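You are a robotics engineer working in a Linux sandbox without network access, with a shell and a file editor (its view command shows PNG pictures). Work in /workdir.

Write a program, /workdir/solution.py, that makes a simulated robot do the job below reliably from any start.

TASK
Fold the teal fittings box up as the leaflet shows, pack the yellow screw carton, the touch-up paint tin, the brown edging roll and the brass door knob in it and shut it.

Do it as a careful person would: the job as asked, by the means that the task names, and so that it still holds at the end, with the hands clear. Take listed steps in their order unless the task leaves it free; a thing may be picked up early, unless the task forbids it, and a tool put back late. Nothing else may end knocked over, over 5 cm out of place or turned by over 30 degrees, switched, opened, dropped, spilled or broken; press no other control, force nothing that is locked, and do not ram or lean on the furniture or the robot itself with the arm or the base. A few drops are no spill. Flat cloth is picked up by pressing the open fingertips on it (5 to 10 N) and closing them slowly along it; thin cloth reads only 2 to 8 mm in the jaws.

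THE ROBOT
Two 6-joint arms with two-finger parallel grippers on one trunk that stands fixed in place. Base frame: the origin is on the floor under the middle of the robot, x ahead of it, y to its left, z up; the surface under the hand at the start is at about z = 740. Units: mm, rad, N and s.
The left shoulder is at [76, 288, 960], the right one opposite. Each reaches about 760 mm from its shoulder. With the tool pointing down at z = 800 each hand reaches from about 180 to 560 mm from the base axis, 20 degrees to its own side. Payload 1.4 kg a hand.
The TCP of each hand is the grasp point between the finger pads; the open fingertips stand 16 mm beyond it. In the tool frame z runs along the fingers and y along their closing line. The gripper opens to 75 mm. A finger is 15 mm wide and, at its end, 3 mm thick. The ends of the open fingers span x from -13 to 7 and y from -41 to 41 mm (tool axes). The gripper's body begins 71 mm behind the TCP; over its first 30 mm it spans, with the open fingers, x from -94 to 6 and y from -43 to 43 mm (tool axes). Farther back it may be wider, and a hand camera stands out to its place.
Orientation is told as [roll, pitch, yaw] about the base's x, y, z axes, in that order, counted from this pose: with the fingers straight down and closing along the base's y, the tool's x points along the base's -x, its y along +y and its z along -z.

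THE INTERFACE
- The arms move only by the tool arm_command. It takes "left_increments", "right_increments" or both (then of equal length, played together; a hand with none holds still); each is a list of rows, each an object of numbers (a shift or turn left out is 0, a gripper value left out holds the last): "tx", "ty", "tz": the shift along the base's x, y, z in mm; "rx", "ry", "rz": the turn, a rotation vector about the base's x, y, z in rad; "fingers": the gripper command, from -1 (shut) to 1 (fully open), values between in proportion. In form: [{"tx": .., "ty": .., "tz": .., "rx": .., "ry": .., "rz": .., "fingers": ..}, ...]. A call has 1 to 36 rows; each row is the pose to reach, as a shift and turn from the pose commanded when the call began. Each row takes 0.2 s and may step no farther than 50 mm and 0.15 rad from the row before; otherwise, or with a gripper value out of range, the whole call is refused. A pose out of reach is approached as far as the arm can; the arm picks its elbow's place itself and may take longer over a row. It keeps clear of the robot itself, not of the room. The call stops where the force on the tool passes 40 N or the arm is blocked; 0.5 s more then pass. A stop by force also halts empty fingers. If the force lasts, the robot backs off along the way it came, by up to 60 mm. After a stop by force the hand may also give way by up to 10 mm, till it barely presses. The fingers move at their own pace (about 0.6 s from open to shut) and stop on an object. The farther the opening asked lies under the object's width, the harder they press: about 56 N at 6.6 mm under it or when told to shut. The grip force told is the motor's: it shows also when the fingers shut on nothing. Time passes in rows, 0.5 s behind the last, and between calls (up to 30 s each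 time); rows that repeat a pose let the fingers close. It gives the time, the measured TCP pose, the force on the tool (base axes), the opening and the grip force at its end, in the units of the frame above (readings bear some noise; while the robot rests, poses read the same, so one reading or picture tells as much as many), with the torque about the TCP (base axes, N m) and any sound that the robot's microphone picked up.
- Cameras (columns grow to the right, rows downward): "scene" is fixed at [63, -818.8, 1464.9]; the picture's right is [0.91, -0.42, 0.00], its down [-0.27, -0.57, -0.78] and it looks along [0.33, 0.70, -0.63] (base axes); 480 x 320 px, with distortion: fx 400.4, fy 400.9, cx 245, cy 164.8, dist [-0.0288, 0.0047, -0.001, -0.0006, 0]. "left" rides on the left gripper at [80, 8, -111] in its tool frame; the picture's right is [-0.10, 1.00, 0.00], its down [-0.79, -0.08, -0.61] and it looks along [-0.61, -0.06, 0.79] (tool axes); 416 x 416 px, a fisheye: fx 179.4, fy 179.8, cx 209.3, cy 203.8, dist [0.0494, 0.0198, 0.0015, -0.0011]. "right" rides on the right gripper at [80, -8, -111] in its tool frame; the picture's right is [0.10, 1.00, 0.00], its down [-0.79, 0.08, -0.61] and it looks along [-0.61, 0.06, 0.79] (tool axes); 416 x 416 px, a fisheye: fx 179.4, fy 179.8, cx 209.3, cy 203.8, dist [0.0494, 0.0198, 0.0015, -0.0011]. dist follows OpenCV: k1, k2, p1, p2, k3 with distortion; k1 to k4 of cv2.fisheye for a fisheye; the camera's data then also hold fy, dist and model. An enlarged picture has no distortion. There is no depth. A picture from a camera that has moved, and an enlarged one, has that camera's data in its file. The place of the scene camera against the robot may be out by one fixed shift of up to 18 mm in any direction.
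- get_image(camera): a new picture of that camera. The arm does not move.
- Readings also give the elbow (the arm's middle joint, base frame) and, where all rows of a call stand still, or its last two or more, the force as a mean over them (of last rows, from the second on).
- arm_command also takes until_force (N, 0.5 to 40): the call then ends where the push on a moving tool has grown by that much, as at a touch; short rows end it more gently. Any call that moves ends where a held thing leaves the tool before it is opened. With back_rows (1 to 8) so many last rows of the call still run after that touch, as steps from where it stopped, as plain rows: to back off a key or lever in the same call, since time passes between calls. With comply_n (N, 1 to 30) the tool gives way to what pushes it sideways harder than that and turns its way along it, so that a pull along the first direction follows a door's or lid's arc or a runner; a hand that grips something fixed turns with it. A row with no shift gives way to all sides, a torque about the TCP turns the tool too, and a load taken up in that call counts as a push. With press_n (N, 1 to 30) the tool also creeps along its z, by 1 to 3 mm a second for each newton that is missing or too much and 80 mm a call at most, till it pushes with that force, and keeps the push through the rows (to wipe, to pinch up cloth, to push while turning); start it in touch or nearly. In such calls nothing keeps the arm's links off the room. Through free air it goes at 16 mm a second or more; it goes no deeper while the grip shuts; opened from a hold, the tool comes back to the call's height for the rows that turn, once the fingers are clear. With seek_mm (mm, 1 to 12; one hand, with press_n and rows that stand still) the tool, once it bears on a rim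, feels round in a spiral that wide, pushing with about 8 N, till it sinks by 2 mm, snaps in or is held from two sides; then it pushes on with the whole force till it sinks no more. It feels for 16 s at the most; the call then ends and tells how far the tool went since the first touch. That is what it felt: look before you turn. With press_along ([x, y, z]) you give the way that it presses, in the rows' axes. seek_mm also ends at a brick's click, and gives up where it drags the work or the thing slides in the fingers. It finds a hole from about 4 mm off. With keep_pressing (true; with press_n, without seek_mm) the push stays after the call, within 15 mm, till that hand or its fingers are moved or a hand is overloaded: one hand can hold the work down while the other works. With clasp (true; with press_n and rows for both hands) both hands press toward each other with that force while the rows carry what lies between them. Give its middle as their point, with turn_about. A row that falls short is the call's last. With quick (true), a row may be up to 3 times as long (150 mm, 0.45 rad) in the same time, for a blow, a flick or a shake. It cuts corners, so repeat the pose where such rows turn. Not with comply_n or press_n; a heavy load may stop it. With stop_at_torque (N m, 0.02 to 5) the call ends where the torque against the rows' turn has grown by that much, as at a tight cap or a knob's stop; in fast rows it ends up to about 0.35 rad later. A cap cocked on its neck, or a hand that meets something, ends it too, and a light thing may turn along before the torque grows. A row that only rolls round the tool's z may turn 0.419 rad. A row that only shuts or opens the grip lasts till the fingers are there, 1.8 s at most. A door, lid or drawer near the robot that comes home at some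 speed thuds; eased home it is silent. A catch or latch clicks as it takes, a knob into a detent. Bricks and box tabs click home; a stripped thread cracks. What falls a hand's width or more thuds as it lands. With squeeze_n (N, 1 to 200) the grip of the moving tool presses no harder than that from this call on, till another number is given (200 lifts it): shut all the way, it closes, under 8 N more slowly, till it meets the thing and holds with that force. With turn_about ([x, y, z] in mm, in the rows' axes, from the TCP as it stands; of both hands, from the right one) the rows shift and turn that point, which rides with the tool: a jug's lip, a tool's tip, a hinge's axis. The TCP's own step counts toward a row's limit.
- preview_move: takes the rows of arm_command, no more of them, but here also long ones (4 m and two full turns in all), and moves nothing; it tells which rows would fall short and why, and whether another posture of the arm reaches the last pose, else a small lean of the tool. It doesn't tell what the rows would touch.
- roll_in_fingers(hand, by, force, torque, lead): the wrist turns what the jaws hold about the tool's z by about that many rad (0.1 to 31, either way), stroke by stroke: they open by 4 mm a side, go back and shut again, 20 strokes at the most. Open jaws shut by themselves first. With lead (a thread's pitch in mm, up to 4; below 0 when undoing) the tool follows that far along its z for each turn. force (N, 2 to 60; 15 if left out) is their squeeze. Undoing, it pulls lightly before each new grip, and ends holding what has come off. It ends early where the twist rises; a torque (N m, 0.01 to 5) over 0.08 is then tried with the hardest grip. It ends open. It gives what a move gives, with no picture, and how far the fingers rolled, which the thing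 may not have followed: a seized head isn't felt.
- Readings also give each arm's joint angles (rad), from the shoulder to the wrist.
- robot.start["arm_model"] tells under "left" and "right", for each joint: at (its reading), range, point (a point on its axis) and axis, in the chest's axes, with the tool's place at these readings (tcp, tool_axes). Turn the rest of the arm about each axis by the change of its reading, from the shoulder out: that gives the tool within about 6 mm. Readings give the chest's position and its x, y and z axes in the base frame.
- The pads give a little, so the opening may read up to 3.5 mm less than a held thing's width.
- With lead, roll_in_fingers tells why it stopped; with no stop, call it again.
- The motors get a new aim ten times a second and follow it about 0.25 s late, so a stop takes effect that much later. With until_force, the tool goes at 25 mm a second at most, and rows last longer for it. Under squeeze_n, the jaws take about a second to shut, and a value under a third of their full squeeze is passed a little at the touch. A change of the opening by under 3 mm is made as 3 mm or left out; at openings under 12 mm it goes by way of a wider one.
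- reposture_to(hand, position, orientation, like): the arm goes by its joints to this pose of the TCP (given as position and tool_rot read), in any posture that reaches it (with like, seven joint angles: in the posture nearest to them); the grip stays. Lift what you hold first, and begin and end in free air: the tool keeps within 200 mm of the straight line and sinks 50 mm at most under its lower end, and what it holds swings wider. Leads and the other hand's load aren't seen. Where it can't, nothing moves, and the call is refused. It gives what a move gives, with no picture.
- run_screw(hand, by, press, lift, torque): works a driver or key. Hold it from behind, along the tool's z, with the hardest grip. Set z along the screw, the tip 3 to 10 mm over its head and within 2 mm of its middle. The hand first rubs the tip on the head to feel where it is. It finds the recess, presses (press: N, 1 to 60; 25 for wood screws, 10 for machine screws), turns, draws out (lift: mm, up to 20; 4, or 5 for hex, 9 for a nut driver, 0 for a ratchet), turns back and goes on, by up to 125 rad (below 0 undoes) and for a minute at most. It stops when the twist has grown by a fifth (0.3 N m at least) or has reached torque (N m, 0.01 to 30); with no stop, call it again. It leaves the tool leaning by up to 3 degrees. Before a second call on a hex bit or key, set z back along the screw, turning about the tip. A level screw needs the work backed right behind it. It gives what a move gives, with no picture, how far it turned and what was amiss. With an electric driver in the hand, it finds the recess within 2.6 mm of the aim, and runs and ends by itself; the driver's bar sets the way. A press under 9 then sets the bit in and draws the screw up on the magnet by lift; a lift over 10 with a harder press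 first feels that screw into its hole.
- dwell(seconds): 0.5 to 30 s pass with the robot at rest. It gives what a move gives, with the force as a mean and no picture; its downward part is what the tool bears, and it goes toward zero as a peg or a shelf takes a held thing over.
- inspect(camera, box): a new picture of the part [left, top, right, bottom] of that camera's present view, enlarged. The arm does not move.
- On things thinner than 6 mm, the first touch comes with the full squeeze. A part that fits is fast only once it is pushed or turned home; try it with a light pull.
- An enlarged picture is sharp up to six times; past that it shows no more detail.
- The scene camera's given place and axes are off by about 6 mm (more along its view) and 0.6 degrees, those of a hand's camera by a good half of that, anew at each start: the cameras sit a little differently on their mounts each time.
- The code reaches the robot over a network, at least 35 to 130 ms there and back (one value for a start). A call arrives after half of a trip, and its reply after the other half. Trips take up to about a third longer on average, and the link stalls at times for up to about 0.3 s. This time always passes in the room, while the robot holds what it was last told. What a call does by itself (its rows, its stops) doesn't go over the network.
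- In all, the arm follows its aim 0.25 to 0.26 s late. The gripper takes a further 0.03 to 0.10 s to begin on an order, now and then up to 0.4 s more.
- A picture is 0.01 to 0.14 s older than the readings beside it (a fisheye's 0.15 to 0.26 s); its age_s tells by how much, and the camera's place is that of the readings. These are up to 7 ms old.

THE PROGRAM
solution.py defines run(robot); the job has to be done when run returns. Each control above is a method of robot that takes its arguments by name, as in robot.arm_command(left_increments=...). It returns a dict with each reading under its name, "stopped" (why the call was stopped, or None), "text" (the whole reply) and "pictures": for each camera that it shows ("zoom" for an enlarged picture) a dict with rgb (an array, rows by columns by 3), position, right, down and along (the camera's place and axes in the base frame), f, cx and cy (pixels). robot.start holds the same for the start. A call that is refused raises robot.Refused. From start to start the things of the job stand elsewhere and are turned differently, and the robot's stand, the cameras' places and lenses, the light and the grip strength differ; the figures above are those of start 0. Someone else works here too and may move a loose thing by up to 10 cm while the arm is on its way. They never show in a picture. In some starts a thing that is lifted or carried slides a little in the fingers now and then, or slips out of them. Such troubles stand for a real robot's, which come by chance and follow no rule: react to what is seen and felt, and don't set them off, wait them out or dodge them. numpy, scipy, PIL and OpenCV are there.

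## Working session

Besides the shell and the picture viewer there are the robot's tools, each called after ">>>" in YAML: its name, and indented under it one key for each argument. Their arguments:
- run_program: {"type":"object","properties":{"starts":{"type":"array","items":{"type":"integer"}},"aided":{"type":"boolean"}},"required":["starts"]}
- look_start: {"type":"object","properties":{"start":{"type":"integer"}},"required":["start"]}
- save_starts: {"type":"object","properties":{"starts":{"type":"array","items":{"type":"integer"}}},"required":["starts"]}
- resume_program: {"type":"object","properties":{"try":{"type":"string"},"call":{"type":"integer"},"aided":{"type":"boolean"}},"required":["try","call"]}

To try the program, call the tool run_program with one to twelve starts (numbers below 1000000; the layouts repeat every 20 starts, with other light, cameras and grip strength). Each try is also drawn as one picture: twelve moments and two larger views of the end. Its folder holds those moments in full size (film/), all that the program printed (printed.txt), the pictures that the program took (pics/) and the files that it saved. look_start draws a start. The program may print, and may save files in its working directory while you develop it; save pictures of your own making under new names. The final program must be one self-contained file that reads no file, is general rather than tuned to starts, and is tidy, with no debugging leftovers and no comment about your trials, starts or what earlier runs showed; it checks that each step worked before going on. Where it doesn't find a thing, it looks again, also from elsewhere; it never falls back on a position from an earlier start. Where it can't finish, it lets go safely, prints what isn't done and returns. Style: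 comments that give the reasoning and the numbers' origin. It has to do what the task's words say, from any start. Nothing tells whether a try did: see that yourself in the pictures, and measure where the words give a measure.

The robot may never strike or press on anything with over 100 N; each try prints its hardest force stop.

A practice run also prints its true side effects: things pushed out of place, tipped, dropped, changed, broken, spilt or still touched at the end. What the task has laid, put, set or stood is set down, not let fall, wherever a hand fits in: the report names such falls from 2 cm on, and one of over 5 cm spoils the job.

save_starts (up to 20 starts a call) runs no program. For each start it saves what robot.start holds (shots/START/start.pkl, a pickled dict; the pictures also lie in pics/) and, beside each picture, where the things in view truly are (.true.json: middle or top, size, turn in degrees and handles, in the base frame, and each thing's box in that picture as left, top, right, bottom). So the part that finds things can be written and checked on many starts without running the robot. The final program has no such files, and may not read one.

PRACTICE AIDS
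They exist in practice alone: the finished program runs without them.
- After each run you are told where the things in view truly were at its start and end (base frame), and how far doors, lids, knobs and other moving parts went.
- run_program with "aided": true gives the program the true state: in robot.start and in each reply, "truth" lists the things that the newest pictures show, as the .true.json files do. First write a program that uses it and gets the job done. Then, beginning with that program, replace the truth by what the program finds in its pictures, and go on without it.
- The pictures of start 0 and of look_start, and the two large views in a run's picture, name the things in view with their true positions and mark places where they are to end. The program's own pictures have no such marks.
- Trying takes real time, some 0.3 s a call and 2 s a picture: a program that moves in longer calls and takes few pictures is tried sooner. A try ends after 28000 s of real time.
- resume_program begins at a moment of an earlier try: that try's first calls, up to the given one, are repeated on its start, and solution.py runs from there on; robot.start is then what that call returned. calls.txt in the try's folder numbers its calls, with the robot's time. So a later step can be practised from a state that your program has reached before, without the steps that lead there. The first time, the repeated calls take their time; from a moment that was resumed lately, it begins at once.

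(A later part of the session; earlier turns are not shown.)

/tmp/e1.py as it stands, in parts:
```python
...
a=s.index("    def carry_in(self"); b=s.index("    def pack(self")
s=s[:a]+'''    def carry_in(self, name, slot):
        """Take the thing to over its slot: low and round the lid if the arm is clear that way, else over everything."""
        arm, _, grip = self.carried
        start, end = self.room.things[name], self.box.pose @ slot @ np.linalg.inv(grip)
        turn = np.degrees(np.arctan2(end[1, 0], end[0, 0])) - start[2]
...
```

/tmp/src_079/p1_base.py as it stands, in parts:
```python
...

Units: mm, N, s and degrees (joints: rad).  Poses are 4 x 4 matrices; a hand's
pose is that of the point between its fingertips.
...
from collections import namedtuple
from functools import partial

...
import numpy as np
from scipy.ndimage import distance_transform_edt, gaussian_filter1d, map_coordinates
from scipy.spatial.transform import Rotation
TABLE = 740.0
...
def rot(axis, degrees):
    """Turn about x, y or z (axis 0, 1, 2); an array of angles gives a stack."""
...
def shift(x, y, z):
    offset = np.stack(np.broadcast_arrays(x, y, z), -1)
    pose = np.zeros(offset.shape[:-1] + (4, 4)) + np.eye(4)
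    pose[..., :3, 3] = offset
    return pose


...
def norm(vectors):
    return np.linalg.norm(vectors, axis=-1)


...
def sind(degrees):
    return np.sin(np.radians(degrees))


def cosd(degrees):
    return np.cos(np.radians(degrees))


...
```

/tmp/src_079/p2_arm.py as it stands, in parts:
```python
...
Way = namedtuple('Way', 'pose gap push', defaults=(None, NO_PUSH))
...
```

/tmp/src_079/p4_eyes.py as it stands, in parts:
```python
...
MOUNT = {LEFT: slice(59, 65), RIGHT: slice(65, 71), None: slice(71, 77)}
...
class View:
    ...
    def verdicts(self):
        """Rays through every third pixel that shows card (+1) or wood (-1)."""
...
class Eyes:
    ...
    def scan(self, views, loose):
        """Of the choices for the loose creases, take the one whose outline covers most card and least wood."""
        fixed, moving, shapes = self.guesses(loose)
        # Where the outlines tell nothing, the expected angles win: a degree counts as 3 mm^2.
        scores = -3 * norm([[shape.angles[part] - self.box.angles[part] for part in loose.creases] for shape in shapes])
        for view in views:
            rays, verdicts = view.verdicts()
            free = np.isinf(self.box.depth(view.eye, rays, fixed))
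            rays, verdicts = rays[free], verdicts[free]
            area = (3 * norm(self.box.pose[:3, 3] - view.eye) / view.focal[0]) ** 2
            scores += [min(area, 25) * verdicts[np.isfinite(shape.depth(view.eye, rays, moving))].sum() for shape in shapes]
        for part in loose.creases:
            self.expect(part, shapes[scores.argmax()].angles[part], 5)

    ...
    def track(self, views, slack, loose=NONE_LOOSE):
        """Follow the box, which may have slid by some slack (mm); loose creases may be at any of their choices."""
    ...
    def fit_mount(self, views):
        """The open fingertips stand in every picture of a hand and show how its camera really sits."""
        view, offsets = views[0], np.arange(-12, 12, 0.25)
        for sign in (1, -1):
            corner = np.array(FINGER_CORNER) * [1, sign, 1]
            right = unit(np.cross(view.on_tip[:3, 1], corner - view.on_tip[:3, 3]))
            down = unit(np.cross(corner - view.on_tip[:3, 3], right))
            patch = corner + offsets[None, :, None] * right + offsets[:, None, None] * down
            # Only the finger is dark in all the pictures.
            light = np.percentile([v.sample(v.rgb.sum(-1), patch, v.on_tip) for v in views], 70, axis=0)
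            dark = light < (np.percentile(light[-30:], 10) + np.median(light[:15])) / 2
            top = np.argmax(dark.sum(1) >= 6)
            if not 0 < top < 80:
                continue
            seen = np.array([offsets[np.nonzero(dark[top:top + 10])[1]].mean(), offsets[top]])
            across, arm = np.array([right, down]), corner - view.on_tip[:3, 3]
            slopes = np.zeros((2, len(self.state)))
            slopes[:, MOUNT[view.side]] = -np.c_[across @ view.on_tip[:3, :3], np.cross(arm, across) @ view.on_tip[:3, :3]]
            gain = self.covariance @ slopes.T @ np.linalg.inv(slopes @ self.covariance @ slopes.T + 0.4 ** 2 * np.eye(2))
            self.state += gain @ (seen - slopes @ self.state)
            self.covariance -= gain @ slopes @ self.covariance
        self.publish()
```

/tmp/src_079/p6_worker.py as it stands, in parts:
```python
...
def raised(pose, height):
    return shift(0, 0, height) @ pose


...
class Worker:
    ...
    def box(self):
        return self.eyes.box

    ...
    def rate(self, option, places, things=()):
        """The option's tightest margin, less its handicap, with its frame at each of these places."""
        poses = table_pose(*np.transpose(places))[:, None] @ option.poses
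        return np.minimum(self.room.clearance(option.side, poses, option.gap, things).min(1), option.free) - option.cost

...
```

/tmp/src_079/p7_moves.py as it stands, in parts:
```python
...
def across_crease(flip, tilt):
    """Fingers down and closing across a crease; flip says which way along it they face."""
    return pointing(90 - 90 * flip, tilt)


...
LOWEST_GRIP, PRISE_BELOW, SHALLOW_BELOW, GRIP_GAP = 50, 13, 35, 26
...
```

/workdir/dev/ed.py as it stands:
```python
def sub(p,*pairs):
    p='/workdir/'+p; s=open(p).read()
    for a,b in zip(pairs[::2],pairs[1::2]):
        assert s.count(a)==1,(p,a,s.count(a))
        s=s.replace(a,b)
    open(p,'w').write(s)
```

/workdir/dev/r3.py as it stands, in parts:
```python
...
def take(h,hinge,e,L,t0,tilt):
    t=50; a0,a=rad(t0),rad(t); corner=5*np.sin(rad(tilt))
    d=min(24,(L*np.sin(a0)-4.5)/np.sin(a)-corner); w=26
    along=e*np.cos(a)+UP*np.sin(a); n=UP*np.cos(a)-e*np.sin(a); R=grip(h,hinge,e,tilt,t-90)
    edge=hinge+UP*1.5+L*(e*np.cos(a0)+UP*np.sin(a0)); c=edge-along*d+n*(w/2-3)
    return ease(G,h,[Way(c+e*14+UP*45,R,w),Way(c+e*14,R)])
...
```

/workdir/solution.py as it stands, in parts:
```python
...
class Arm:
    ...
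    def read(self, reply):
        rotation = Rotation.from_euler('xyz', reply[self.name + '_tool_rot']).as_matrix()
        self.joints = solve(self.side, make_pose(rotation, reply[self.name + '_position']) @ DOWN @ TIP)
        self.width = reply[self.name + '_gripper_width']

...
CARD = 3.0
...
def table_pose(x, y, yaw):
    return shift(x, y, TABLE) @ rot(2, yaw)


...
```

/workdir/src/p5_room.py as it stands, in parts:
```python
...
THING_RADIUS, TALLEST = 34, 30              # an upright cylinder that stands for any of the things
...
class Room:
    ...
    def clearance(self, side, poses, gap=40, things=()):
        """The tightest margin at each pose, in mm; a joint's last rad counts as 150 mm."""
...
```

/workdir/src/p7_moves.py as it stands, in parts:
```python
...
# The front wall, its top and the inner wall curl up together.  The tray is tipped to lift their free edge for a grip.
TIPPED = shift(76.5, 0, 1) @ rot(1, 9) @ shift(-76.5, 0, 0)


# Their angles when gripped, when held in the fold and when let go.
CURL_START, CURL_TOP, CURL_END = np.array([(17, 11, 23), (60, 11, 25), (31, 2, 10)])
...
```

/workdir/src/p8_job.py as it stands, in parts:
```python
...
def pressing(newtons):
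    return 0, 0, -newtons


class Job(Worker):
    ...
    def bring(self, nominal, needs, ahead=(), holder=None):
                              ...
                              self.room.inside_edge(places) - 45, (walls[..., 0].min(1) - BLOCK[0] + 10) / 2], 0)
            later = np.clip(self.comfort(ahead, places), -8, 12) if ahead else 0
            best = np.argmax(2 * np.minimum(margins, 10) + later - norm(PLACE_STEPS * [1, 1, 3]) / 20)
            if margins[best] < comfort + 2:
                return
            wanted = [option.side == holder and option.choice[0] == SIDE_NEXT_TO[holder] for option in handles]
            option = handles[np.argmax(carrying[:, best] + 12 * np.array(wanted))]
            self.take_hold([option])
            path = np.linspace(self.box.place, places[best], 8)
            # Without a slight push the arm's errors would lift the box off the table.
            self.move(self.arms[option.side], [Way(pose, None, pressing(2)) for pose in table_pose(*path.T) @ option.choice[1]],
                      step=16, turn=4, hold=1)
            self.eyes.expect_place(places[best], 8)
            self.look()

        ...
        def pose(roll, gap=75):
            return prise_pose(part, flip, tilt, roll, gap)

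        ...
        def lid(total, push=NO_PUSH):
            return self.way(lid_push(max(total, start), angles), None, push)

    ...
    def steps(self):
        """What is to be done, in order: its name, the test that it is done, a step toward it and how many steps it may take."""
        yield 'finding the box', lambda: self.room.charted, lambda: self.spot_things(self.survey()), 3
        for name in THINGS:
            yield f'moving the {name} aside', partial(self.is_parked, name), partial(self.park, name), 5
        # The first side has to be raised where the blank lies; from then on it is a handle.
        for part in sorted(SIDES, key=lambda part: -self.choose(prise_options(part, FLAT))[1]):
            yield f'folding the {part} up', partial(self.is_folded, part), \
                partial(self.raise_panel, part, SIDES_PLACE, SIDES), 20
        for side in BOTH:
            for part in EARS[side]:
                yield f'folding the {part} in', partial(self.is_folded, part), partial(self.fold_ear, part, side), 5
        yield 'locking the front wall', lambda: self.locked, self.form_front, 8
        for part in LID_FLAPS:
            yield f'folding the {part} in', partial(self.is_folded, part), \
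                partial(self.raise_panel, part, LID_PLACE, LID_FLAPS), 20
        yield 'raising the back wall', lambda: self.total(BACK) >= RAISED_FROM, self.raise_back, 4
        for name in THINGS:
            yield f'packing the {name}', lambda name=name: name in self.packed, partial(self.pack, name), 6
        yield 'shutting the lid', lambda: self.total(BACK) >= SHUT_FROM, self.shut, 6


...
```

```bash
cd /workdir && python3 - <<'EOF'
import ast,re,collections
s=open('solution.py').read(); t=ast.parse(s)
defs=set()
for n in ast.walk(t):
    if isinstance(n,(ast.FunctionDef,ast.ClassDef)): defs.add(n.name)
    if isinstance(n,ast.Name) and isinstance(n.ctx,ast.Store): defs.add(n.id)
    if isinstance(n,ast.Attribute) and isinstance(n.ctx,ast.Store): defs.add(n.attr)
    if isinstance(n,ast.alias): defs.add(n.asname or n.name)
loads=collections.Counter()
for n in ast.walk(t):
    if isinstance(n,ast.Name) and isinstance(n.ctx,ast.Load): loads[n.id]+=1
    if isinstance(n,ast.Attribute) and isinstance(n.ctx,ast.Load): loads[n.attr]+=1
print('unused',[d for d in defs if not loads[d]])
for f in ast.walk(t):
    if isinstance(f,ast.FunctionDef):
        used={n.id for n in ast.walk(f) if isinstance(n,ast.Name) and isinstance(n.ctx,ast.Load)}
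        st={n.id for n in ast.walk(f) if isinstance(n,ast.Name) and isinstance(n.ctx,ast.Store)}|{a.arg for a in f.args.args}
        u=st-used-{'_','self'}
        if u: print(f.name,u)
EOF
grep -n '.\{121,\}' src/p*.py | cut -c1-175; cat src/build.sh
```

```text
unused ['gaussian_filter1d', '_']
search {'score'}
src/p2_arm.py:19:EMPTY_JAWS = 0.9                            # shut fingers read less than this; the pads give, so 3 mm of card reads about 2
src/p2_arm.py:36:    """Joint angles for fingertip poses, elbow up.  The wrist stops at the reach; without one the elbow passes its limit."""
src/p4_eyes.py:116:        points = points - face * (np.sign((rays * face).sum(1)) * np.where(cut_width > 0, 0.4 * outline, CARD / 2))[:, None]
src/p4_eyes.py:253:            scores += [min(area, 25) * verdicts[np.isfinite(shape.depth(view.eye, rays, moving))].sum() for shape in shapes]
src/p4_eyes.py:314:            slopes[:, MOUNT[view.side]] = -np.c_[across @ view.on_tip[:3, :3], np.cross(arm, across) @ view.on_tip[:3, :3]]
src/p4_eyes.py:315:            gain = self.covariance @ slopes.T @ np.linalg.inv(slopes @ self.covariance @ slopes.T + 0.4 ** 2 * np.eye(2))
src/p5_room.py:91:    weights = np.array([view.in_sight(points) * (view.eye[2] - TABLE) ** 2 / norm(points - view.eye) ** 4 for view in views])
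src/p5_room.py:111:                + [(-47, 0, -150, 38, 0), (-47, 0, -217, 55, 0), (86, 0, -135, 22, 0), (50, 0, -151, 10, 0), (20, 0, -158, 10, 0)])
src/p5_room.py:204:        margins += [np.maximum(norm(centres[..., :2] - self.things[name][:2]) - THING_RADIUS, z - TABLE - TALLEST) - radii
src/p6_worker.py:202:        if not (self.eyes.track(views, 3) or self.eyes.track(views + [self.picture(self.other(arm)), self.scene_picture()], 3)):
src/p7_moves.py:61:    entry = edge @ rot(0, slope) @ shift(0, -depth, shallow * (GRIP_GAP / 2 - 3)) @ rot(0, -90) @ across_crease(flip, tilt)
src/p7_moves.py:143:    return [shift(*depth * inward + rise * upward) @ pose for depth, rise in ((-25, 4), (22, 4), (22, CURL_GAP / 2 - 2))]
src/p7_moves.py:158:OVERLAP = 14                                # the finger does not slide on card, so it keeps the leverage that it starts with
src/p7_moves.py:165:    """One finger pushes the inner wall up and over, first by its edge, then by its face; the other comes to lie outside."""
src/p7_moves.py:188:    return shift(*corner + 10 * hand[:3, 2] - 20 * hand[:3, 1]) @ hand, 40, 3.5 * np.array([sind(angle), 0, cosd(angle)])
src/p7_moves.py:258:SHUT_FROM = 177.8                           # a lid that lies flush is seen at 178 to 179, as its edge sinks out of sight
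src/p7_moves.py:262:    """Shut fingers push the lid up by its far edge and then down by its face; the back wall takes most of the turn first.
src/p7_moves.py:298:PLACE_STEPS = np.array(list(itertools.product(np.arange(-30, 91, 15), np.arange(-90, 121, 30), np.arange(-30, 31, 7.5))))
src/p8_job.py:69:                away = max(backed(tip, far), raised(tip, far), key=lambda pose: min(self.room.clearance(arm.side, pose, gap), 0))
src/p8_job.py:70:                self.move(arm, [Way(tip), Way(raised(tip, 3), gap), Way(raised(tip, 3)), Way(aside @ away)], step=12, squeeze=200)
src/p8_job.py:157:            carrying = np.array([np.min(np.broadcast_arrays(*[self.rate(option, at, self.room.things) for at in stations]), 0)
src/p8_job.py:175:            self.move(self.arms[option.side], [Way(pose, None, pressing(2)) for pose in table_pose(*path.T) @ option.choice[1]],
src/p8_job.py:337:        """While one hand pinches the double wall, the other pushes its top down till the tabs click into their slots."""
src/p8_job.py:417:        """One hand pushes the lid.  The other first keeps the box from sliding, then tucks the flap in past the wall."""
src/p8_job.py:666:        """What is to be done, in order: its name, the test that it is done, a step toward it and how many steps it may take."""
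# sh src/build.sh            -> the final program;  sh src/build.sh "override=True" -> with the dev harness
cd /workdir; cat src/p*.py > solution.py; [ $# -gt 0 ] && { cat dev/devlog.py; echo "CFG.update(dict($1))"; } >> solution.py; python3 -m py_compile solution.py
```

```bash
cd /workdir && cat > /tmp/e2.py <<'EOF'
exec(open('dev/ed.py').read())
sub('src/p1_base.py',
"distance_transform_edt, gaussian_filter1d, map_coordinates","distance_transform_edt, map_coordinates",
"""Units: mm, N, s""","""Sizes of the card and the things are measured on them; poses follow from those
sizes and the hand's; forces and angles from how the card and the joints give.

Units: mm, N, s""")
sub('src/p2_arm.py',
"# shut fingers read less than this; the pads give, so 3 mm of card reads about 2","# shut fingers read less; the pads give, so 3 mm of card reads about 2",
'''"""Joint angles for fingertip poses, elbow up.  The wrist stops at the reach; without one the elbow passes its limit."""''',
'''"""Joint angles for fingertip poses, elbow up.

    The wrist stops at the reach; without one, a pose too far away shows as an elbow past its limit."""''')
sub('src/p4_eyes.py',
"""        points = points - face * (np.sign((rays * face).sum(1)) * np.where(cut_width > 0, 0.4 * outline, CARD / 2))[:, None]
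""","""        nearer = np.sign((rays * face).sum(1)) * np.where(cut_width > 0, 0.4 * outline, CARD / 2)
        points = points - face * nearer[:, None]
""",
"""            area = (3 * norm(self.box.pose[:3, 3] - view.eye) / view.focal[0]) ** 2
            scores += [min(area, 25) * verdicts[""","""            area = min(3 * norm(self.box.pose[:3, 3] - view.eye) / view.focal[0], 5) ** 2
            scores += [area * verdicts[""",
"""            slopes = np.zeros((2, len(self.state)))
            slopes[:, MOUNT[view.side]] = -np.c_[across @ view.on_tip[:3, :3], np.cross(arm, across) @ view.on_tip[:3, :3]]
            gain = self.covariance @ slopes.T @ np.linalg.inv(slopes @ self.covariance @ slopes.T + 0.4 ** 2 * np.eye(2))
""","""            slopes, axes = np.zeros((2, len(self.state))), view.on_tip[:3, :3]
            slopes[:, MOUNT[view.side]] = -np.c_[across @ axes, np.cross(arm, across) @ axes]
            spread = slopes @ self.covariance @ slopes.T + 0.4 ** 2 * np.eye(2)
            gain = self.covariance @ slopes.T @ np.linalg.inv(spread)
""")
sub('src/p5_room.py',
"""/ norm(points - view.eye) ** 4 for view in views])""","""/ norm(points - view.eye) ** 4
                        for view in views])""",
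"""(-47, 0, -217, 55, 0), (86, 0, -135, 22, 0), (50""","""(-47, 0, -217, 55, 0),
                   (86, 0, -135, 22, 0), (50""",
"""- THING_RADIUS, z - TABLE - TALLEST) - radii
                    for name in things]""","""- THING_RADIUS, z - TABLE - TALLEST)
                    - radii for name in things]""")
sub('src/p6_worker.py',
"""        if not (self.eyes.track(views, 3) or self.eyes.track(views + [""","""        if not (self.eyes.track(views, 3)
                or self.eyes.track(views + [""")
sub('src/p7_moves.py',
"""    entry = edge @ rot(0, slope) @ shift(0, -depth, shallow * (GRIP_GAP / 2 - 3)) @ rot(0, -90) @ across_crease(flip, tilt)
""","""    entry = (edge @ rot(0, slope) @ shift(0, -depth, shallow * (GRIP_GAP / 2 - 3)) @ rot(0, -90)
             @ across_crease(flip, tilt))
""",
"""@ pose for depth, rise in ((-25, 4)""","""@ pose
            for depth, rise in ((-25, 4)""",
"# the finger does not slide on card, so it keeps the leverage that it starts with","# a finger does not slide on card, so it keeps its first leverage",
"first by its edge, then by its face; the other comes to lie outside.","by its edge and then its face; the other comes to lie outside.",
"""    return shift(*corner + 10 * hand[:3, 2] - 20 * hand[:3, 1]) @ hand, 40, 3.5 * np.array([sind(angle), 0, cosd(angle)])
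""","""    inward = np.array([sind(angle), 0, cosd(angle)])
    return shift(*corner + 10 * hand[:3, 2] - 20 * hand[:3, 1]) @ hand, 40, 3.5 * inward
""",
"# a lid that lies flush is seen at 178 to 179, as its edge sinks out of sight","# a flush lid is seen at 178 to 179, as its edge sinks out of sight",
"Shut fingers push the lid up by its far edge and then down by its face; the back wall takes most of the turn first.","Shut fingers push the lid up by its far edge and down by its face; the back wall takes most of the turn first.",
"""np.arange(-90, 121, 30), np.arange(-30, 31, 7.5))))""","""np.arange(-90, 121, 30),
                                              np.arange(-30, 31, 7.5))))""",
"""TIPPED = shift(76.5, 0, 1) @ rot(1, 9) @ shift(-76.5, 0, 0)


""","""TIPPED = shift(76.5, 0, 1) @ rot(1, 9) @ shift(-76.5, 0, 0)
""")
sub('src/p8_job.py',
"""raised(tip, far), key=lambda pose: min(self.room.clearance(arm.side, pose, gap), 0))
""","""raised(tip, far),
                           key=lambda pose: min(self.room.clearance(arm.side, pose, gap), 0))
""",
"""Way(aside @ away)], step=12, squeeze=200)""","""Way(aside @ away)],
                          step=12, squeeze=200)""",
"""            carrying = np.array([np.min(np.broadcast_arrays(*[self.rate(option, at, self.room.things) for at in stations]), 0)
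                                 for option in handles])
""","""            carrying = np.array([reduce(np.minimum, [self.rate(option, at, self.room.things) for at in stations])
                                 for option in handles])
""",
"""            path = np.linspace(self.box.place, places[best], 8)
""","""            path = table_pose(*np.linspace(self.box.place, places[best], 8).T) @ option.choice[1]
""",
"""[Way(pose, None, pressing(2)) for pose in table_pose(*path.T) @ option.choice[1]],
                      step=16, turn=4, hold=1)""","""[Way(pose, None, pressing(2)) for pose in path], step=16, turn=4, hold=1)""",
"While one hand pinches the double wall, the other pushes its top down till the tabs click into their slots.","One hand pinches the double wall, and the other pushes its top down till the tabs click into their slots.",
"One hand pushes the lid.  The other first keeps the box from sliding, then tucks the flap in past the wall.","One hand pushes the lid.  The other keeps the box from sliding, then tucks the flap in past the wall.",
"What is to be done, in order: its name, the test that it is done, a step toward it and how many steps it may take.","What is to be done, in order: its name, the test that it is done, a step toward it and how many it may take.")
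sub('src/p1_base.py',"from functools import partial","from functools import partial, reduce")
EOF
python3 /tmp/e2.py; grep -n '.\{121,\}' src/p*.py | cut -c1-175; sh src/build.sh; grep -n -i -E "trial|run 0|start [0-9]|debug|earlier|open\(" solution.py; grep -n -B1 -A1 "^# -----" solution.py | grep -v "^--$" | head -50
```

```text
src/p8_job.py:667:        """What is to be done, in order: its name, the test that it is done, a step toward it and how many it may take."""
41-
42:# ---------------------------------------------------------------- geometry
43-
116-
117:# ---------------------------------------------------------------- the arms
118-
339-
340:# ---------------------------------------------------------------- the box
341-
478-
479:# ---------------------------------------------------------------- seeing
480-
800-
801:# ---------------------------------------------------------------- the things to pack
802-
905-
906:# ---------------------------------------------------------------- keeping clear
907-
1012-
1013:# ---------------------------------------------------------------- choosing a way
1014-
1046-
1047:# ---------------------------------------------------------------- getting about and looking
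1048-
1246-
1247:# ---------------------------------------------------------------- the moves, in the box's frame
1248-
1559-
1560:# ---------------------------------------------------------------- the job
1561-
```

```bash
cd /workdir && cat > /tmp/e3.py <<'EOF'
exec(open('dev/ed.py').read())
sub('src/p8_job.py',
"What is to be done, in order: its name, the test that it is done, a step toward it and how many it may take.","The work in order: each part's name, the test that it is done, a step toward it and the most steps.",
"partial(self.park, name), 5","partial(self.park, name), 8",
"partial(self.pack, name), 6","partial(self.pack, name), 10")
EOF
python3 /tmp/e3.py; sh src/build.sh; (python3 dev/dry2.py 12 > /tmp/d_a.txt 2>&1 &); python3 dev/dry2.py 8 > /tmp/d_b.txt 2>&1; sleep 12; cat /tmp/d_a.txt /tmp/d_b.txt | cut -c1-230
```

```text
start12 calls 341 pics 169 t 725 cpu 54 left side up[380, 0, 0] left back ea[415, 0, 13] right front [400, 0, -13] locking the [460, 30, 38] left wing in[350, -120, 45] right wing i[350, -150, 45] raising the [355, -10, 38] shutti
   low [(3, 'ng the right wing in', -1)]
   warn
     ('ding the flap in', 1, 'room', -28, 'table', (np.int64(2), np.int64(0)), 8, 'prise')
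     ('ding the flap in', 1, 'room', -45, 'table', (np.int64(5), np.int64(1)), 6, 'prise')
     ('ding the flap in', 1, 'room', -49, 'table', (np.int64(0), np.int64(1)), 15, 'prise')
     ('ding the flap in', 1, 'room', -49, 'table', (np.int64(6), np.int64(1)), 7, 'prise')
     ('ding the flap in', 1, 'room', -60, 'table', (np.int64(0), np.int64(1)), 16, 'prise')
     ('ding the flap in', 1, 'room', -60, 'table', (np.int64(4), np.int64(1)), 5, 'prise')
start8 calls 326 pics 160 t 706 cpu 42 left front e[415, 0, 20] right front [385, 90, -6] locking the [460, 30, 38] left wing in[290, -120, 45] raising the [355, -10, 38] shutting the[385, -10, 45]
   low []
   warn
     ('he right wing in', -1, 'room', -19, 'table', (np.int64(5), np.int64(0)), 6, 'prise')
     ('he right wing in', -1, 'room', -23, 'table', (np.int64(0), np.int64(0)), 15, 'prise')
     ('he right wing in', -1, 'room', -23, 'table', (np.int64(6), np.int64(0)), 7, 'prise')
     ('he right wing in', -1, 'room', -34, 'table', (np.int64(0), np.int64(0)), 15, 'prise')
     ('he right wing in', -1, 'room', -34, 'table', (np.int64(4), np.int64(0)), 5, 'prise')
```

>>> run_program:
  starts: [200,201,202,203,204,205,206,207,208,209,210,211]
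  aided: false

```text
start 200: the program ran to its end; ended at 1151 s after 617 calls; force stops 0; side effects: none; picture: runs/080_start200/film.png
truly, at the start (base frame, mm): teal fittings box middle [331.0, -7.0, 741.0], turned -71.0 degrees; yellow screw carton middle [284.0, 270.0, 752.0], turned -108.0 degrees; teal fittings box inside top [332.0, -6.0, 743.0], turned -71.0 degrees; touch-up paint tin middle [196.0, 156.0, 755.0], turned -155.0 degrees; brown edging roll middle [515.0, -183.0, 751.0], turned -89.0 degrees; brass door knob middle [278.0, -347.0, 753.0], turned 77.0 degrees; teal fittings box left back ear middle [387.0, 140.0, 741.0], turned to 0.0 degrees (shut 90.0, open 0.0); teal fittings box right front ear middle [272.0, -153.0, 741.0], turned to -0.0 degrees (shut 90.0, open 0.0); teal fittings box right side middle [369.0, -121.0, 741.0], turned to 0.0 degrees (shut 90.0, open 0.0); teal fittings box left side middle [292.0, 108.0, 741.0], turned to 0.0 degrees (shut 90.0, open 0.0); teal fittings box left lid wing middle [484.0, 162.0, 741.0], turned to 0.0 degrees (shut 90.0, open 0.0); teal fittings box back wall middle [426.0, 26.0, 741.0], turned to -0.0 degrees (shut 90.0, open 0.0); teal fittings box right back ear middle [464.0, -89.0, 741.0], turned to 0.0 degrees (shut 90.0, open 0.0); teal fittings box left front ear middle [195.0, 75.0, 741.0], turned to -0.0 degrees (shut 90.0, open 0.0); teal fittings box front wall middle [235.0, -39.0, 741.0], turned to -0.0 degrees (shut 90.0, open 0.0); teal fittings box lid middle [517.0, 56.0, 741.0], turned to 0.0 degrees (shut 90.0, open 0.0)
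truly, at the end (base frame, mm): teal fittings box wall top middle [327.0, -63.0, 790.0], turned to 89.0 degrees (shut 90.0, open 0.0); teal fittings box front wall middle [324.0, -65.0, 766.0], turned to 89.4 degrees (shut 90.0, open 0.0); fittings box leaflet middle [682.0, -353.0, 873.0], turned -91.0 degrees; teal fittings box left side middle [305.0, 57.0, 766.0], turned to 89.5 degrees (shut 90.0, open 0.0); teal fittings box inner wall middle [329.0, -60.0, 766.0], turned to 90.1 degrees (shut 90.0, open 0.0); teal fittings box right side middle [447.0, -74.0, 766.0], turned to 89.5 degrees (shut 90.0, open 0.0); teal fittings box right lid wing middle [446.0, -69.0, 769.0], turned to 87.8 degrees (shut 90.0, open 0.0); teal fittings box back wall middle [428.0, 48.0, 766.0], turned to 89.8 degrees (shut 90.0, open 0.0); pin-on hinge middle [378.0, -855.0, 759.0], turned -90.0 degrees
truly, parts that move: teal fittings box left back ear turns from 90 (shut) to 0 (open) degrees: 0 at the start, -16.1 to 145.4 on the way, 89.6 at the end; teal fittings box right front ear turns from 90 (shut) to 0 (open) degrees: -0 at the start, -11.7 to 144.7 on the way, 89.6 at the end; teal fittings box right side turns from 90 (shut) to 0 (open) degrees: 0 at the start, 0 to 141.7 on the way, 89.5 at the end; teal fittings box left side turns from 90 (shut) to 0 (open) degrees: 0 at the start, 0 to 143.3 on the way, 89.5 at the end; teal fittings box left lid wing turns from 90 (shut) to 0 (open) degrees: 0 at the start, 0 to 143.3 on the way, 87.8 at the end; teal fittings box back wall turns from 90 (shut) to 0 (open) degrees: -0 at the start, -0.9 to 90.5 on the way, 89.8 at the end; teal fittings box right back ear turns from 90 (shut) to 0 (open) degrees: 0 at the start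, -11.9 to 145.9 on the way, 86.8 at the end; teal fittings box left front ear turns from 90 (shut) to 0 (open) degrees: -0 at the start, -15.3 to 143.7 on the way, 89.6 at the end
The box is folded, packed and shut.

start 201: the program ran to its end; ended at 1274 s after 652 calls; force stops 0; side effects: none; picture: runs/080_start201/film.png
truly, at the start (base frame, mm): teal fittings box middle [369.0, -77.0, 741.0], turned -79.0 degrees; yellow screw carton middle [437.0, 281.0, 752.0], turned -155.0 degrees; teal fittings box inside top [371.0, -77.0, 743.0], turned -79.0 degrees; touch-up paint tin middle [462.0, 153.0, 755.0], turned -7.0 degrees; brown edging roll middle [255.0, -393.0, 751.0], turned 119.0 degrees; brass door knob middle [392.0, -337.0, 753.0], turned 141.0 degrees; teal fittings box right front ear middle [291.0, -215.0, 741.0], turned to -0.0 degrees (shut 90.0, open 0.0); teal fittings box right side middle [392.0, -196.0, 741.0], turned to 0.0 degrees (shut 90.0, open 0.0); teal fittings box left front ear middle [247.0, 22.0, 741.0], turned to -0.0 degrees (shut 90.0, open 0.0); teal fittings box left side middle [347.0, 41.0, 741.0], turned to 0.0 degrees (shut 90.0, open 0.0); teal fittings box right back ear middle [490.0, -177.0, 741.0], turned to 0.0 degrees (shut 90.0, open 0.0); teal fittings box front wall middle [270.0, -96.0, 741.0], turned to -0.0 degrees (shut 90.0, open 0.0); teal fittings box wall top middle [243.0, -101.0, 741.0], turned to -0.0 degrees (shut 90.0, open 0.0); teal fittings box inner wall middle [217.0, -106.0, 741.0], turned to -0.0 degrees (shut 90.0, open 0.0); teal fittings box left back ear middle [446.0, 60.0, 741.0], turned to 0.0 degrees (shut 90.0, open 0.0); teal fittings box back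 wall middle [468.0, -59.0, 741.0], turned to -0.0 degrees (shut 90.0, open 0.0)
truly, at the end (base frame, mm): teal fittings box middle [370.0, -18.0, 741.0], turned -45.0 degrees; brown edging roll middle [424.0, -24.0, 754.0], turned -120.0 degrees; fittings box leaflet middle [636.0, -420.0, 873.0], turned -75.0 degrees; teal fittings box left lid wing middle [308.0, 51.0, 772.0], turned to 87.8 degrees (shut 90.0, open 0.0); teal fittings box left side middle [302.0, 50.0, 766.0], turned to 89.7 degrees (shut 90.0, open 0.0); teal fittings box wall top middle [318.0, -70.0, 790.0], turned to 88.9 degrees (shut 90.0, open 0.0); teal fittings box front wall middle [315.0, -72.0, 766.0], turned to 89.4 degrees (shut 90.0, open 0.0); teal fittings box lid flap middle [324.0, -64.0, 770.0], turned to 87.2 degrees (shut 90.0, open 0.0); teal fittings box right side middle [438.0, -87.0, 766.0], turned to 89.7 degrees (shut 90.0, open 0.0); teal fittings box right lid wing middle [438.0, -81.0, 772.0], turned to 87.8 degrees (shut 90.0, open 0.0); teal fittings box back wall middle [425.0, 37.0, 766.0], turned to 87.3 degrees (shut 90.0, open 0.0); teal fittings box lid middle [375.0, -13.0, 790.0], turned to 92.4 degrees (shut 90.0, open 0.0)
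truly, parts that move: teal fittings box right front ear turns from 90 (shut) to 0 (open) degrees: -0 at the start, -14.2 to 145.3 on the way, 89.6 at the end; teal fittings box right side turns from 90 (shut) to 0 (open) degrees: 0 at the start, 0 to 142.9 on the way, 89.7 at the end; teal fittings box left front ear turns from 90 (shut) to 0 (open) degrees: -0 at the start, -13.9 to 143.5 on the way, 89.6 at the end; teal fittings box left side turns from 90 (shut) to 0 (open) degrees: 0 at the start, 0 to 142.8 on the way, 89.7 at the end; teal fittings box right back ear turns from 90 (shut) to 0 (open) degrees: 0 at the start, -14.5 to 145.6 on the way, 86.6 at the end; teal fittings box front wall turns from 90 (shut) to 0 (open) degrees: -0 at the start, -0.5 to 91.3 on the way, 89.4 at the end; teal fittings box wall top turns from 90 (shut) to 0 (open) degrees: -0 at the start, -0.1 to 96.7 on the way, 88.9 at the end; teal fittings box inner wall turns from 90 (shut) to 0 (open) degrees: -0 at the start, -0 to 108.8 on the way, 90.2 at the end
folding the right front ear in: the box does not look as expected
The box is folded, packed and shut.

start 202: the program ran to its end; ended at 1258 s after 682 calls; force stops 0; side effects: none; picture: runs/080_start202/film.png
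truly, at the start (base frame, mm): teal fittings box middle [326.0, 55.0, 741.0], turned -76.0 degrees; yellow screw carton middle [374.0, 353.0, 752.0], turned 126.0 degrees; teal fittings box inside top [328.0, 55.0, 743.0], turned -76.0 degrees; touch-up paint tin middle [319.0, 249.0, 755.0], turned 159.0 degrees; brown edging roll middle [223.0, -197.0, 751.0], turned -22.0 degrees; brass door knob middle [489.0, -233.0, 753.0], turned -134.0 degrees; teal fittings box left back ear middle [393.0, 196.0, 741.0], turned to 0.0 degrees (shut 90.0, open 0.0); teal fittings box left side middle [296.0, 172.0, 741.0], turned to 0.0 degrees (shut 90.0, open 0.0); teal fittings box left lid wing middle [492.0, 211.0, 741.0], turned to 0.0 degrees (shut 90.0, open 0.0); teal fittings box right front ear middle [257.0, -87.0, 741.0], turned to -0.0 degrees (shut 90.0, open 0.0); teal fittings box right side middle [356.0, -62.0, 741.0], turned to 0.0 degrees (shut 90.0, open 0.0); teal fittings box front wall middle [228.0, 30.0, 741.0], turned to -0.0 degrees (shut 90.0, open 0.0); teal fittings box wall top middle [202.0, 23.0, 741.0], turned to -0.0 degrees (shut 90.0, open 0.0); teal fittings box back wall middle [424.0, 79.0, 741.0], turned to -0.0 degrees (shut 90.0, open 0.0); teal fittings box left front ear middle [197.0, 146.0, 741.0], turned to -0.0 degrees (shut 90.0, open 0.0); teal fittings box inner wall middle [176.0, 16.0, 741.0], turned to 0.0 degrees (shut 90.0, open 0.0)
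truly, at the end (base frame, mm): teal fittings box middle [381.0, -6.0, 741.0], turned -45.0 degrees; fittings box leaflet middle [650.0, -311.0, 873.0], turned -89.0 degrees; teal fittings box left back ear middle [384.0, 95.0, 766.0], turned to 89.4 degrees (shut 90.0, open 0.0); pin-on hinge middle [379.0, -805.0, 759.0], turned -90.0 degrees; teal fittings box left lid wing middle [318.0, 63.0, 771.0], turned to 87.8 degrees (shut 90.0, open 0.0); teal fittings box left side middle [313.0, 62.0, 766.0], turned to 89.7 degrees (shut 90.0, open 0.0); teal fittings box wall top middle [329.0, -58.0, 790.0], turned to 83.3 degrees (shut 90.0, open 0.0); teal fittings box front wall middle [327.0, -60.0, 766.0], turned to 89.4 degrees (shut 90.0, open 0.0); teal fittings box inner wall middle [332.0, -55.0, 767.0], turned to 95.8 degrees (shut 90.0, open 0.0); teal fittings box lid flap middle [335.0, -52.0, 769.0], turned to 86.7 degrees (shut 90.0, open 0.0); teal fittings box right side middle [450.0, -74.0, 766.0], turned to 89.7 degrees (shut 90.0, open 0.0); teal fittings box right lid wing middle [450.0, -68.0, 771.0], turned to 87.8 degrees (shut 90.0, open 0.0); teal fittings box back wall middle [436.0, 49.0, 766.0], turned to 87.4 degrees (shut 90.0, open 0.0); teal fittings box lid middle [386.0, -1.0, 789.0], turned to 93.0 degrees (shut 90.0, open 0.0)
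truly, parts that move: teal fittings box left back ear turns from 90 (shut) to 0 (open) degrees: 0 at the start, -13.7 to 145.3 on the way, 89.4 at the end; teal fittings box left side turns from 90 (shut) to 0 (open) degrees: 0 at the start, 0 to 142.5 on the way, 89.7 at the end; teal fittings box left lid wing turns from 90 (shut) to 0 (open) degrees: 0 at the start, 0 to 145.7 on the way, 87.8 at the end; teal fittings box right front ear turns from 90 (shut) to 0 (open) degrees: -0 at the start, -13.1 to 144.8 on the way, 89.6 at the end; teal fittings box right side turns from 90 (shut) to 0 (open) degrees: 0 at the start, 0 to 142.4 on the way, 89.7 at the end; teal fittings box front wall turns from 90 (shut) to 0 (open) degrees: -0 at the start, -0 to 91.3 on the way, 89.4 at the end; teal fittings box wall top turns from 90 (shut) to 0 (open) degrees: -0 at the start, -0 to 84.7 on the way, 83.3 at the end; teal fittings box back wall turns from 90 (shut) to 0 (open) degrees: -0 at the start, -1.1 to 90.5 on the way, 87.4 at the end
The box is folded, packed and shut.

start 203: the program ran to its end; ended at 1125 s after 579 calls; force stops 0; side effects: none; picture: runs/080_start203/film.png
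truly, at the start (base frame, mm): teal fittings box middle [420.0, -74.0, 741.0], turned -81.0 degrees; yellow screw carton middle [476.0, 127.0, 752.0], turned -160.0 degrees; teal fittings box inside top [422.0, -74.0, 743.0], turned -81.0 degrees; touch-up paint tin middle [489.0, 246.0, 755.0], turned -41.0 degrees; brown edging roll middle [494.0, -368.0, 751.0], turned 76.0 degrees; brass door knob middle [341.0, -436.0, 753.0], turned 174.0 degrees; teal fittings box right front ear middle [338.0, -209.0, 741.0], turned to -0.0 degrees (shut 90.0, open 0.0); teal fittings box right side middle [440.0, -193.0, 741.0], turned to 0.0 degrees (shut 90.0, open 0.0); teal fittings box right back ear middle [538.0, -177.0, 741.0], turned to 0.0 degrees (shut 90.0, open 0.0); teal fittings box front wall middle [321.0, -90.0, 741.0], turned to -0.0 degrees (shut 90.0, open 0.0); teal fittings box wall top middle [294.0, -94.0, 741.0], turned to -0.0 degrees (shut 90.0, open 0.0); teal fittings box inner wall middle [267.0, -99.0, 741.0], turned to -0.0 degrees (shut 90.0, open 0.0); teal fittings box back wall middle [520.0, -58.0, 741.0], turned to -0.0 degrees (shut 90.0, open 0.0); teal fittings box right lid wing middle [635.0, -151.0, 741.0], turned to 0.0 degrees (shut 90.0, open 0.0); teal fittings box left front ear middle [300.0, 29.0, 741.0], turned to -0.0 degrees (shut 90.0, open 0.0); fittings box leaflet middle [704.0, -468.0, 873.0], turned -85.0 degrees
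truly, at the end (base frame, mm): fittings box leaflet middle [704.0, -468.0, 873.0], turned -85.0 degrees; teal fittings box left side middle [311.0, 72.0, 766.0], turned to 89.7 degrees (shut 90.0, open 0.0); teal fittings box left lid wing middle [316.0, 72.0, 769.0], turned to 87.8 degrees (shut 90.0, open 0.0); teal fittings box wall top middle [336.0, -47.0, 790.0], turned to 82.6 degrees (shut 90.0, open 0.0); teal fittings box front wall middle [334.0, -49.0, 766.0], turned to 89.4 degrees (shut 90.0, open 0.0); teal fittings box inner wall middle [338.0, -44.0, 767.0], turned to 96.5 degrees (shut 90.0, open 0.0); teal fittings box right side middle [457.0, -55.0, 766.0], turned to 89.5 degrees (shut 90.0, open 0.0); teal fittings box right lid wing middle [456.0, -50.0, 769.0], turned to 87.8 degrees (shut 90.0, open 0.0); teal fittings box back wall middle [435.0, 66.0, 766.0], turned to 89.9 degrees (shut 90.0, open 0.0)
truly, parts that move: teal fittings box right front ear turns from 90 (shut) to 0 (open) degrees: -0 at the start, -12.8 to 144.3 on the way, 89.6 at the end; teal fittings box right side turns from 90 (shut) to 0 (open) degrees: 0 at the start, 0 to 142.2 on the way, 89.5 at the end; teal fittings box right back ear turns from 90 (shut) to 0 (open) degrees: 0 at the start, -13 to 146.2 on the way, 86.9 at the end; teal fittings box front wall turns from 90 (shut) to 0 (open) degrees: -0 at the start, -0.6 to 90.8 on the way, 89.4 at the end; teal fittings box wall top turns from 90 (shut) to 0 (open) degrees: -0 at the start, -0 to 83.9 on the way, 82.6 at the end; teal fittings box inner wall turns from 90 (shut) to 0 (open) degrees: -0 at the start, -0 to 121 on the way, 96.5 at the end; teal fittings box back wall turns from 90 (shut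) to 0 (open) degrees: -0 at the start, -1.3 to 90.5 on the way, 89.9 at the end; teal fittings box right lid wing turns from 90 (shut) to 0 (open) degrees: 0 at the start, 0 to 144.4 on the way, 87.8 at the end
packing the door knob: it is not where it should be
The box is folded, packed and shut.

start 204: the program ran to its end; ended at 1312 s after 690 calls; force stops 0; side effects: none; picture: runs/080_start204/film.png
truly, at the start (base frame, mm): teal fittings box middle [396.0, -63.0, 741.0], turned -72.0 degrees; yellow screw carton middle [440.0, 145.0, 752.0], turned -130.0 degrees; teal fittings box inside top [398.0, -63.0, 743.0], turned -72.0 degrees; touch-up paint tin middle [541.0, 194.0, 755.0], turned 68.0 degrees; brown edging roll middle [440.0, -240.0, 751.0], turned -128.0 degrees; brass door knob middle [253.0, -269.0, 753.0], turned -108.0 degrees; teal fittings box right front ear middle [335.0, -209.0, 741.0], turned to -0.0 degrees (shut 90.0, open 0.0); teal fittings box right side middle [432.0, -178.0, 741.0], turned to 0.0 degrees (shut 90.0, open 0.0); teal fittings box front wall middle [300.0, -94.0, 741.0], turned to -0.0 degrees (shut 90.0, open 0.0); teal fittings box wall top middle [274.0, -102.0, 741.0], turned to -0.0 degrees (shut 90.0, open 0.0); teal fittings box inner wall middle [248.0, -110.0, 741.0], turned to 0.0 degrees (shut 90.0, open 0.0); teal fittings box right back ear middle [528.0, -148.0, 741.0], turned to 0.0 degrees (shut 90.0, open 0.0); teal fittings box back wall middle [492.0, -33.0, 741.0], turned to -0.0 degrees (shut 90.0, open 0.0); teal fittings box left front ear middle [262.0, 21.0, 741.0], turned to -0.0 degrees (shut 90.0, open 0.0); teal fittings box left side middle [360.0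, 52.0, 741.0], turned to 0.0 degrees (shut 90.0, open 0.0); teal fittings box left back ear middle [455.0, 82.0, 741.0], turned to 0.0 degrees (shut 90.0, open 0.0)
truly, at the end (base frame, mm): teal fittings box middle [414.0, 19.0, 741.0], turned -46.0 degrees; yellow screw carton middle [401.0, 74.0, 755.0], turned 133.0 degrees; touch-up paint tin middle [368.0, 28.0, 758.0], turned 45.0 degrees; brown edging roll middle [468.0, 13.0, 754.0], turned -96.0 degrees; brass door knob middle [426.0, -25.0, 756.0], turned 179.0 degrees; teal fittings box left lid wing middle [481.0, 212.0, 808.0], turned to 85.8 degrees (shut 90.0, open 0.0); teal fittings box left back ear middle [420.0, 121.0, 766.0], turned to 85.8 degrees (shut 90.0, open 0.0); teal fittings box left side middle [347.0, 89.0, 766.0], turned to 89.1 degrees (shut 90.0, open 0.0); teal fittings box lid flap middle [591.0, 188.0, 837.0], turned to 86.3 degrees (shut 90.0, open 0.0); teal fittings box lid middle [549.0, 147.0, 790.0], turned to -1.1 degrees (shut 90.0, open 0.0); teal fittings box back wall middle [485.0, 87.0, 752.0], turned to 24.5 degrees (shut 90.0, open 0.0); teal fittings box wall top middle [361.0, -32.0, 790.0], turned to 87.8 degrees (shut 90.0, open 0.0); teal fittings box front wall middle [359.0, -34.0, 766.0], turned to 89.4 degrees (shut 90.0, open 0.0); teal fittings box inner wall middle [364.0, -30.0, 766.0], turned to 91.3 degrees (shut 90.0, open 0.0)
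truly, parts that move: teal fittings box right front ear turns from 90 (shut) to 0 (open) degrees: -0 at the start, -14.7 to 143.9 on the way, 89.6 at the end; teal fittings box right side turns from 90 (shut) to 0 (open) degrees: 0 at the start, 0 to 143.1 on the way, 89.3 at the end; teal fittings box front wall turns from 90 (shut) to 0 (open) degrees: -0 at the start, -0 to 91.3 on the way, 89.4 at the end; teal fittings box wall top turns from 90 (shut) to 0 (open) degrees: -0 at the start, -0 to 88.2 on the way, 87.8 at the end; teal fittings box inner wall turns from 90 (shut) to 0 (open) degrees: 0 at the start, 0 to 110.5 on the way, 91.3 at the end; teal fittings box right back ear turns from 90 (shut) to 0 (open) degrees: 0 at the start, -14.9 to 146.1 on the way, 86.7 at the end; teal fittings box back wall turns from 90 (shut) to 0 (open) degrees: -0 at the start, -0.7 to 28.3 on the way, 24.5 at the end; teal fittings box left front ear turns from 90 (shut) to 0 (open) degrees: -0 at the start, -12.6 to 144.7 on the way, 89.6 at the end
locking the front wall: the box has moved
shutting the lid: the box has moved
shutting the lid: the box has moved
shutting the lid: the box has moved
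shutting the lid: the box has moved
shutting the lid: the box has moved
shutting the lid: the box has moved
Not done: shutting the lid

start 205: the program ran to its end; ended at 1167 s after 606 calls; force stops 0; side effects: none; picture: runs/080_start205/film.png
truly, at the start (base frame, mm): teal fittings box middle [360.0, 57.0, 741.0], turned -90.0 degrees; yellow screw carton middle [330.0, 326.0, 752.0], turned -164.0 degrees; teal fittings box inside top [362.0, 57.0, 743.0], turned -90.0 degrees; touch-up paint tin middle [473.0, 320.0, 755.0], turned -33.0 degrees; brown edging roll middle [525.0, -171.0, 751.0], turned 83.0 degrees; brass door knob middle [437.0, -328.0, 753.0], turned 161.0 degrees; teal fittings box right side middle [359.0, -64.0, 741.0], turned to 0.0 degrees (shut 90.0, open 0.0); teal fittings box left side middle [361.0, 177.0, 741.0], turned to 0.0 degrees (shut 90.0, open 0.0); teal fittings box right front ear middle [257.0, -63.0, 741.0], turned to -0.0 degrees (shut 90.0, open 0.0); teal fittings box left front ear middle [259.0, 178.0, 741.0], turned to -0.0 degrees (shut 90.0, open 0.0); teal fittings box right back ear middle [459.0, -64.0, 741.0], turned to 0.0 degrees (shut 90.0, open 0.0); teal fittings box left back ear middle [461.0, 176.0, 741.0], turned to 0.0 degrees (shut 90.0, open 0.0); teal fittings box front wall middle [259.0, 58.0, 741.0], turned to -0.0 degrees (shut 90.0, open 0.0); teal fittings box wall top middle [232.0, 58.0, 741.0], turned to -0.0 degrees (shut 90.0, open 0.0); teal fittings box inner wall middle [205.0, 58.0, 741.0], turned to -0.0 degrees (shut 90.0, open 0.0); teal fittings box back wall middle [461.0, 56.0, 741.0], turned to -0.0 degrees (shut 90.0, open 0.0)
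truly, at the end (base frame, mm): teal fittings box middle [379.0, 1.0, 741.0], turned -42.0 degrees; teal fittings box left side middle [308.0, 66.0, 766.0], turned to 90.0 degrees (shut 90.0, open 0.0); teal fittings box wall top middle [329.0, -53.0, 790.0], turned to 89.2 degrees (shut 90.0, open 0.0); teal fittings box front wall middle [327.0, -56.0, 766.0], turned to 89.4 degrees (shut 90.0, open 0.0); pin-on hinge middle [428.0, -805.0, 759.0], turned -90.0 degrees; teal fittings box inner wall middle [332.0, -51.0, 766.0], turned to 89.9 degrees (shut 90.0, open 0.0); teal fittings box lid flap middle [335.0, -48.0, 769.0], turned to 88.2 degrees (shut 90.0, open 0.0); teal fittings box right side middle [450.0, -64.0, 766.0], turned to 89.5 degrees (shut 90.0, open 0.0); teal fittings box back wall middle [431.0, 58.0, 766.0], turned to 88.7 degrees (shut 90.0, open 0.0); fittings box leaflet middle [731.0, -319.0, 873.0], turned -86.0 degrees
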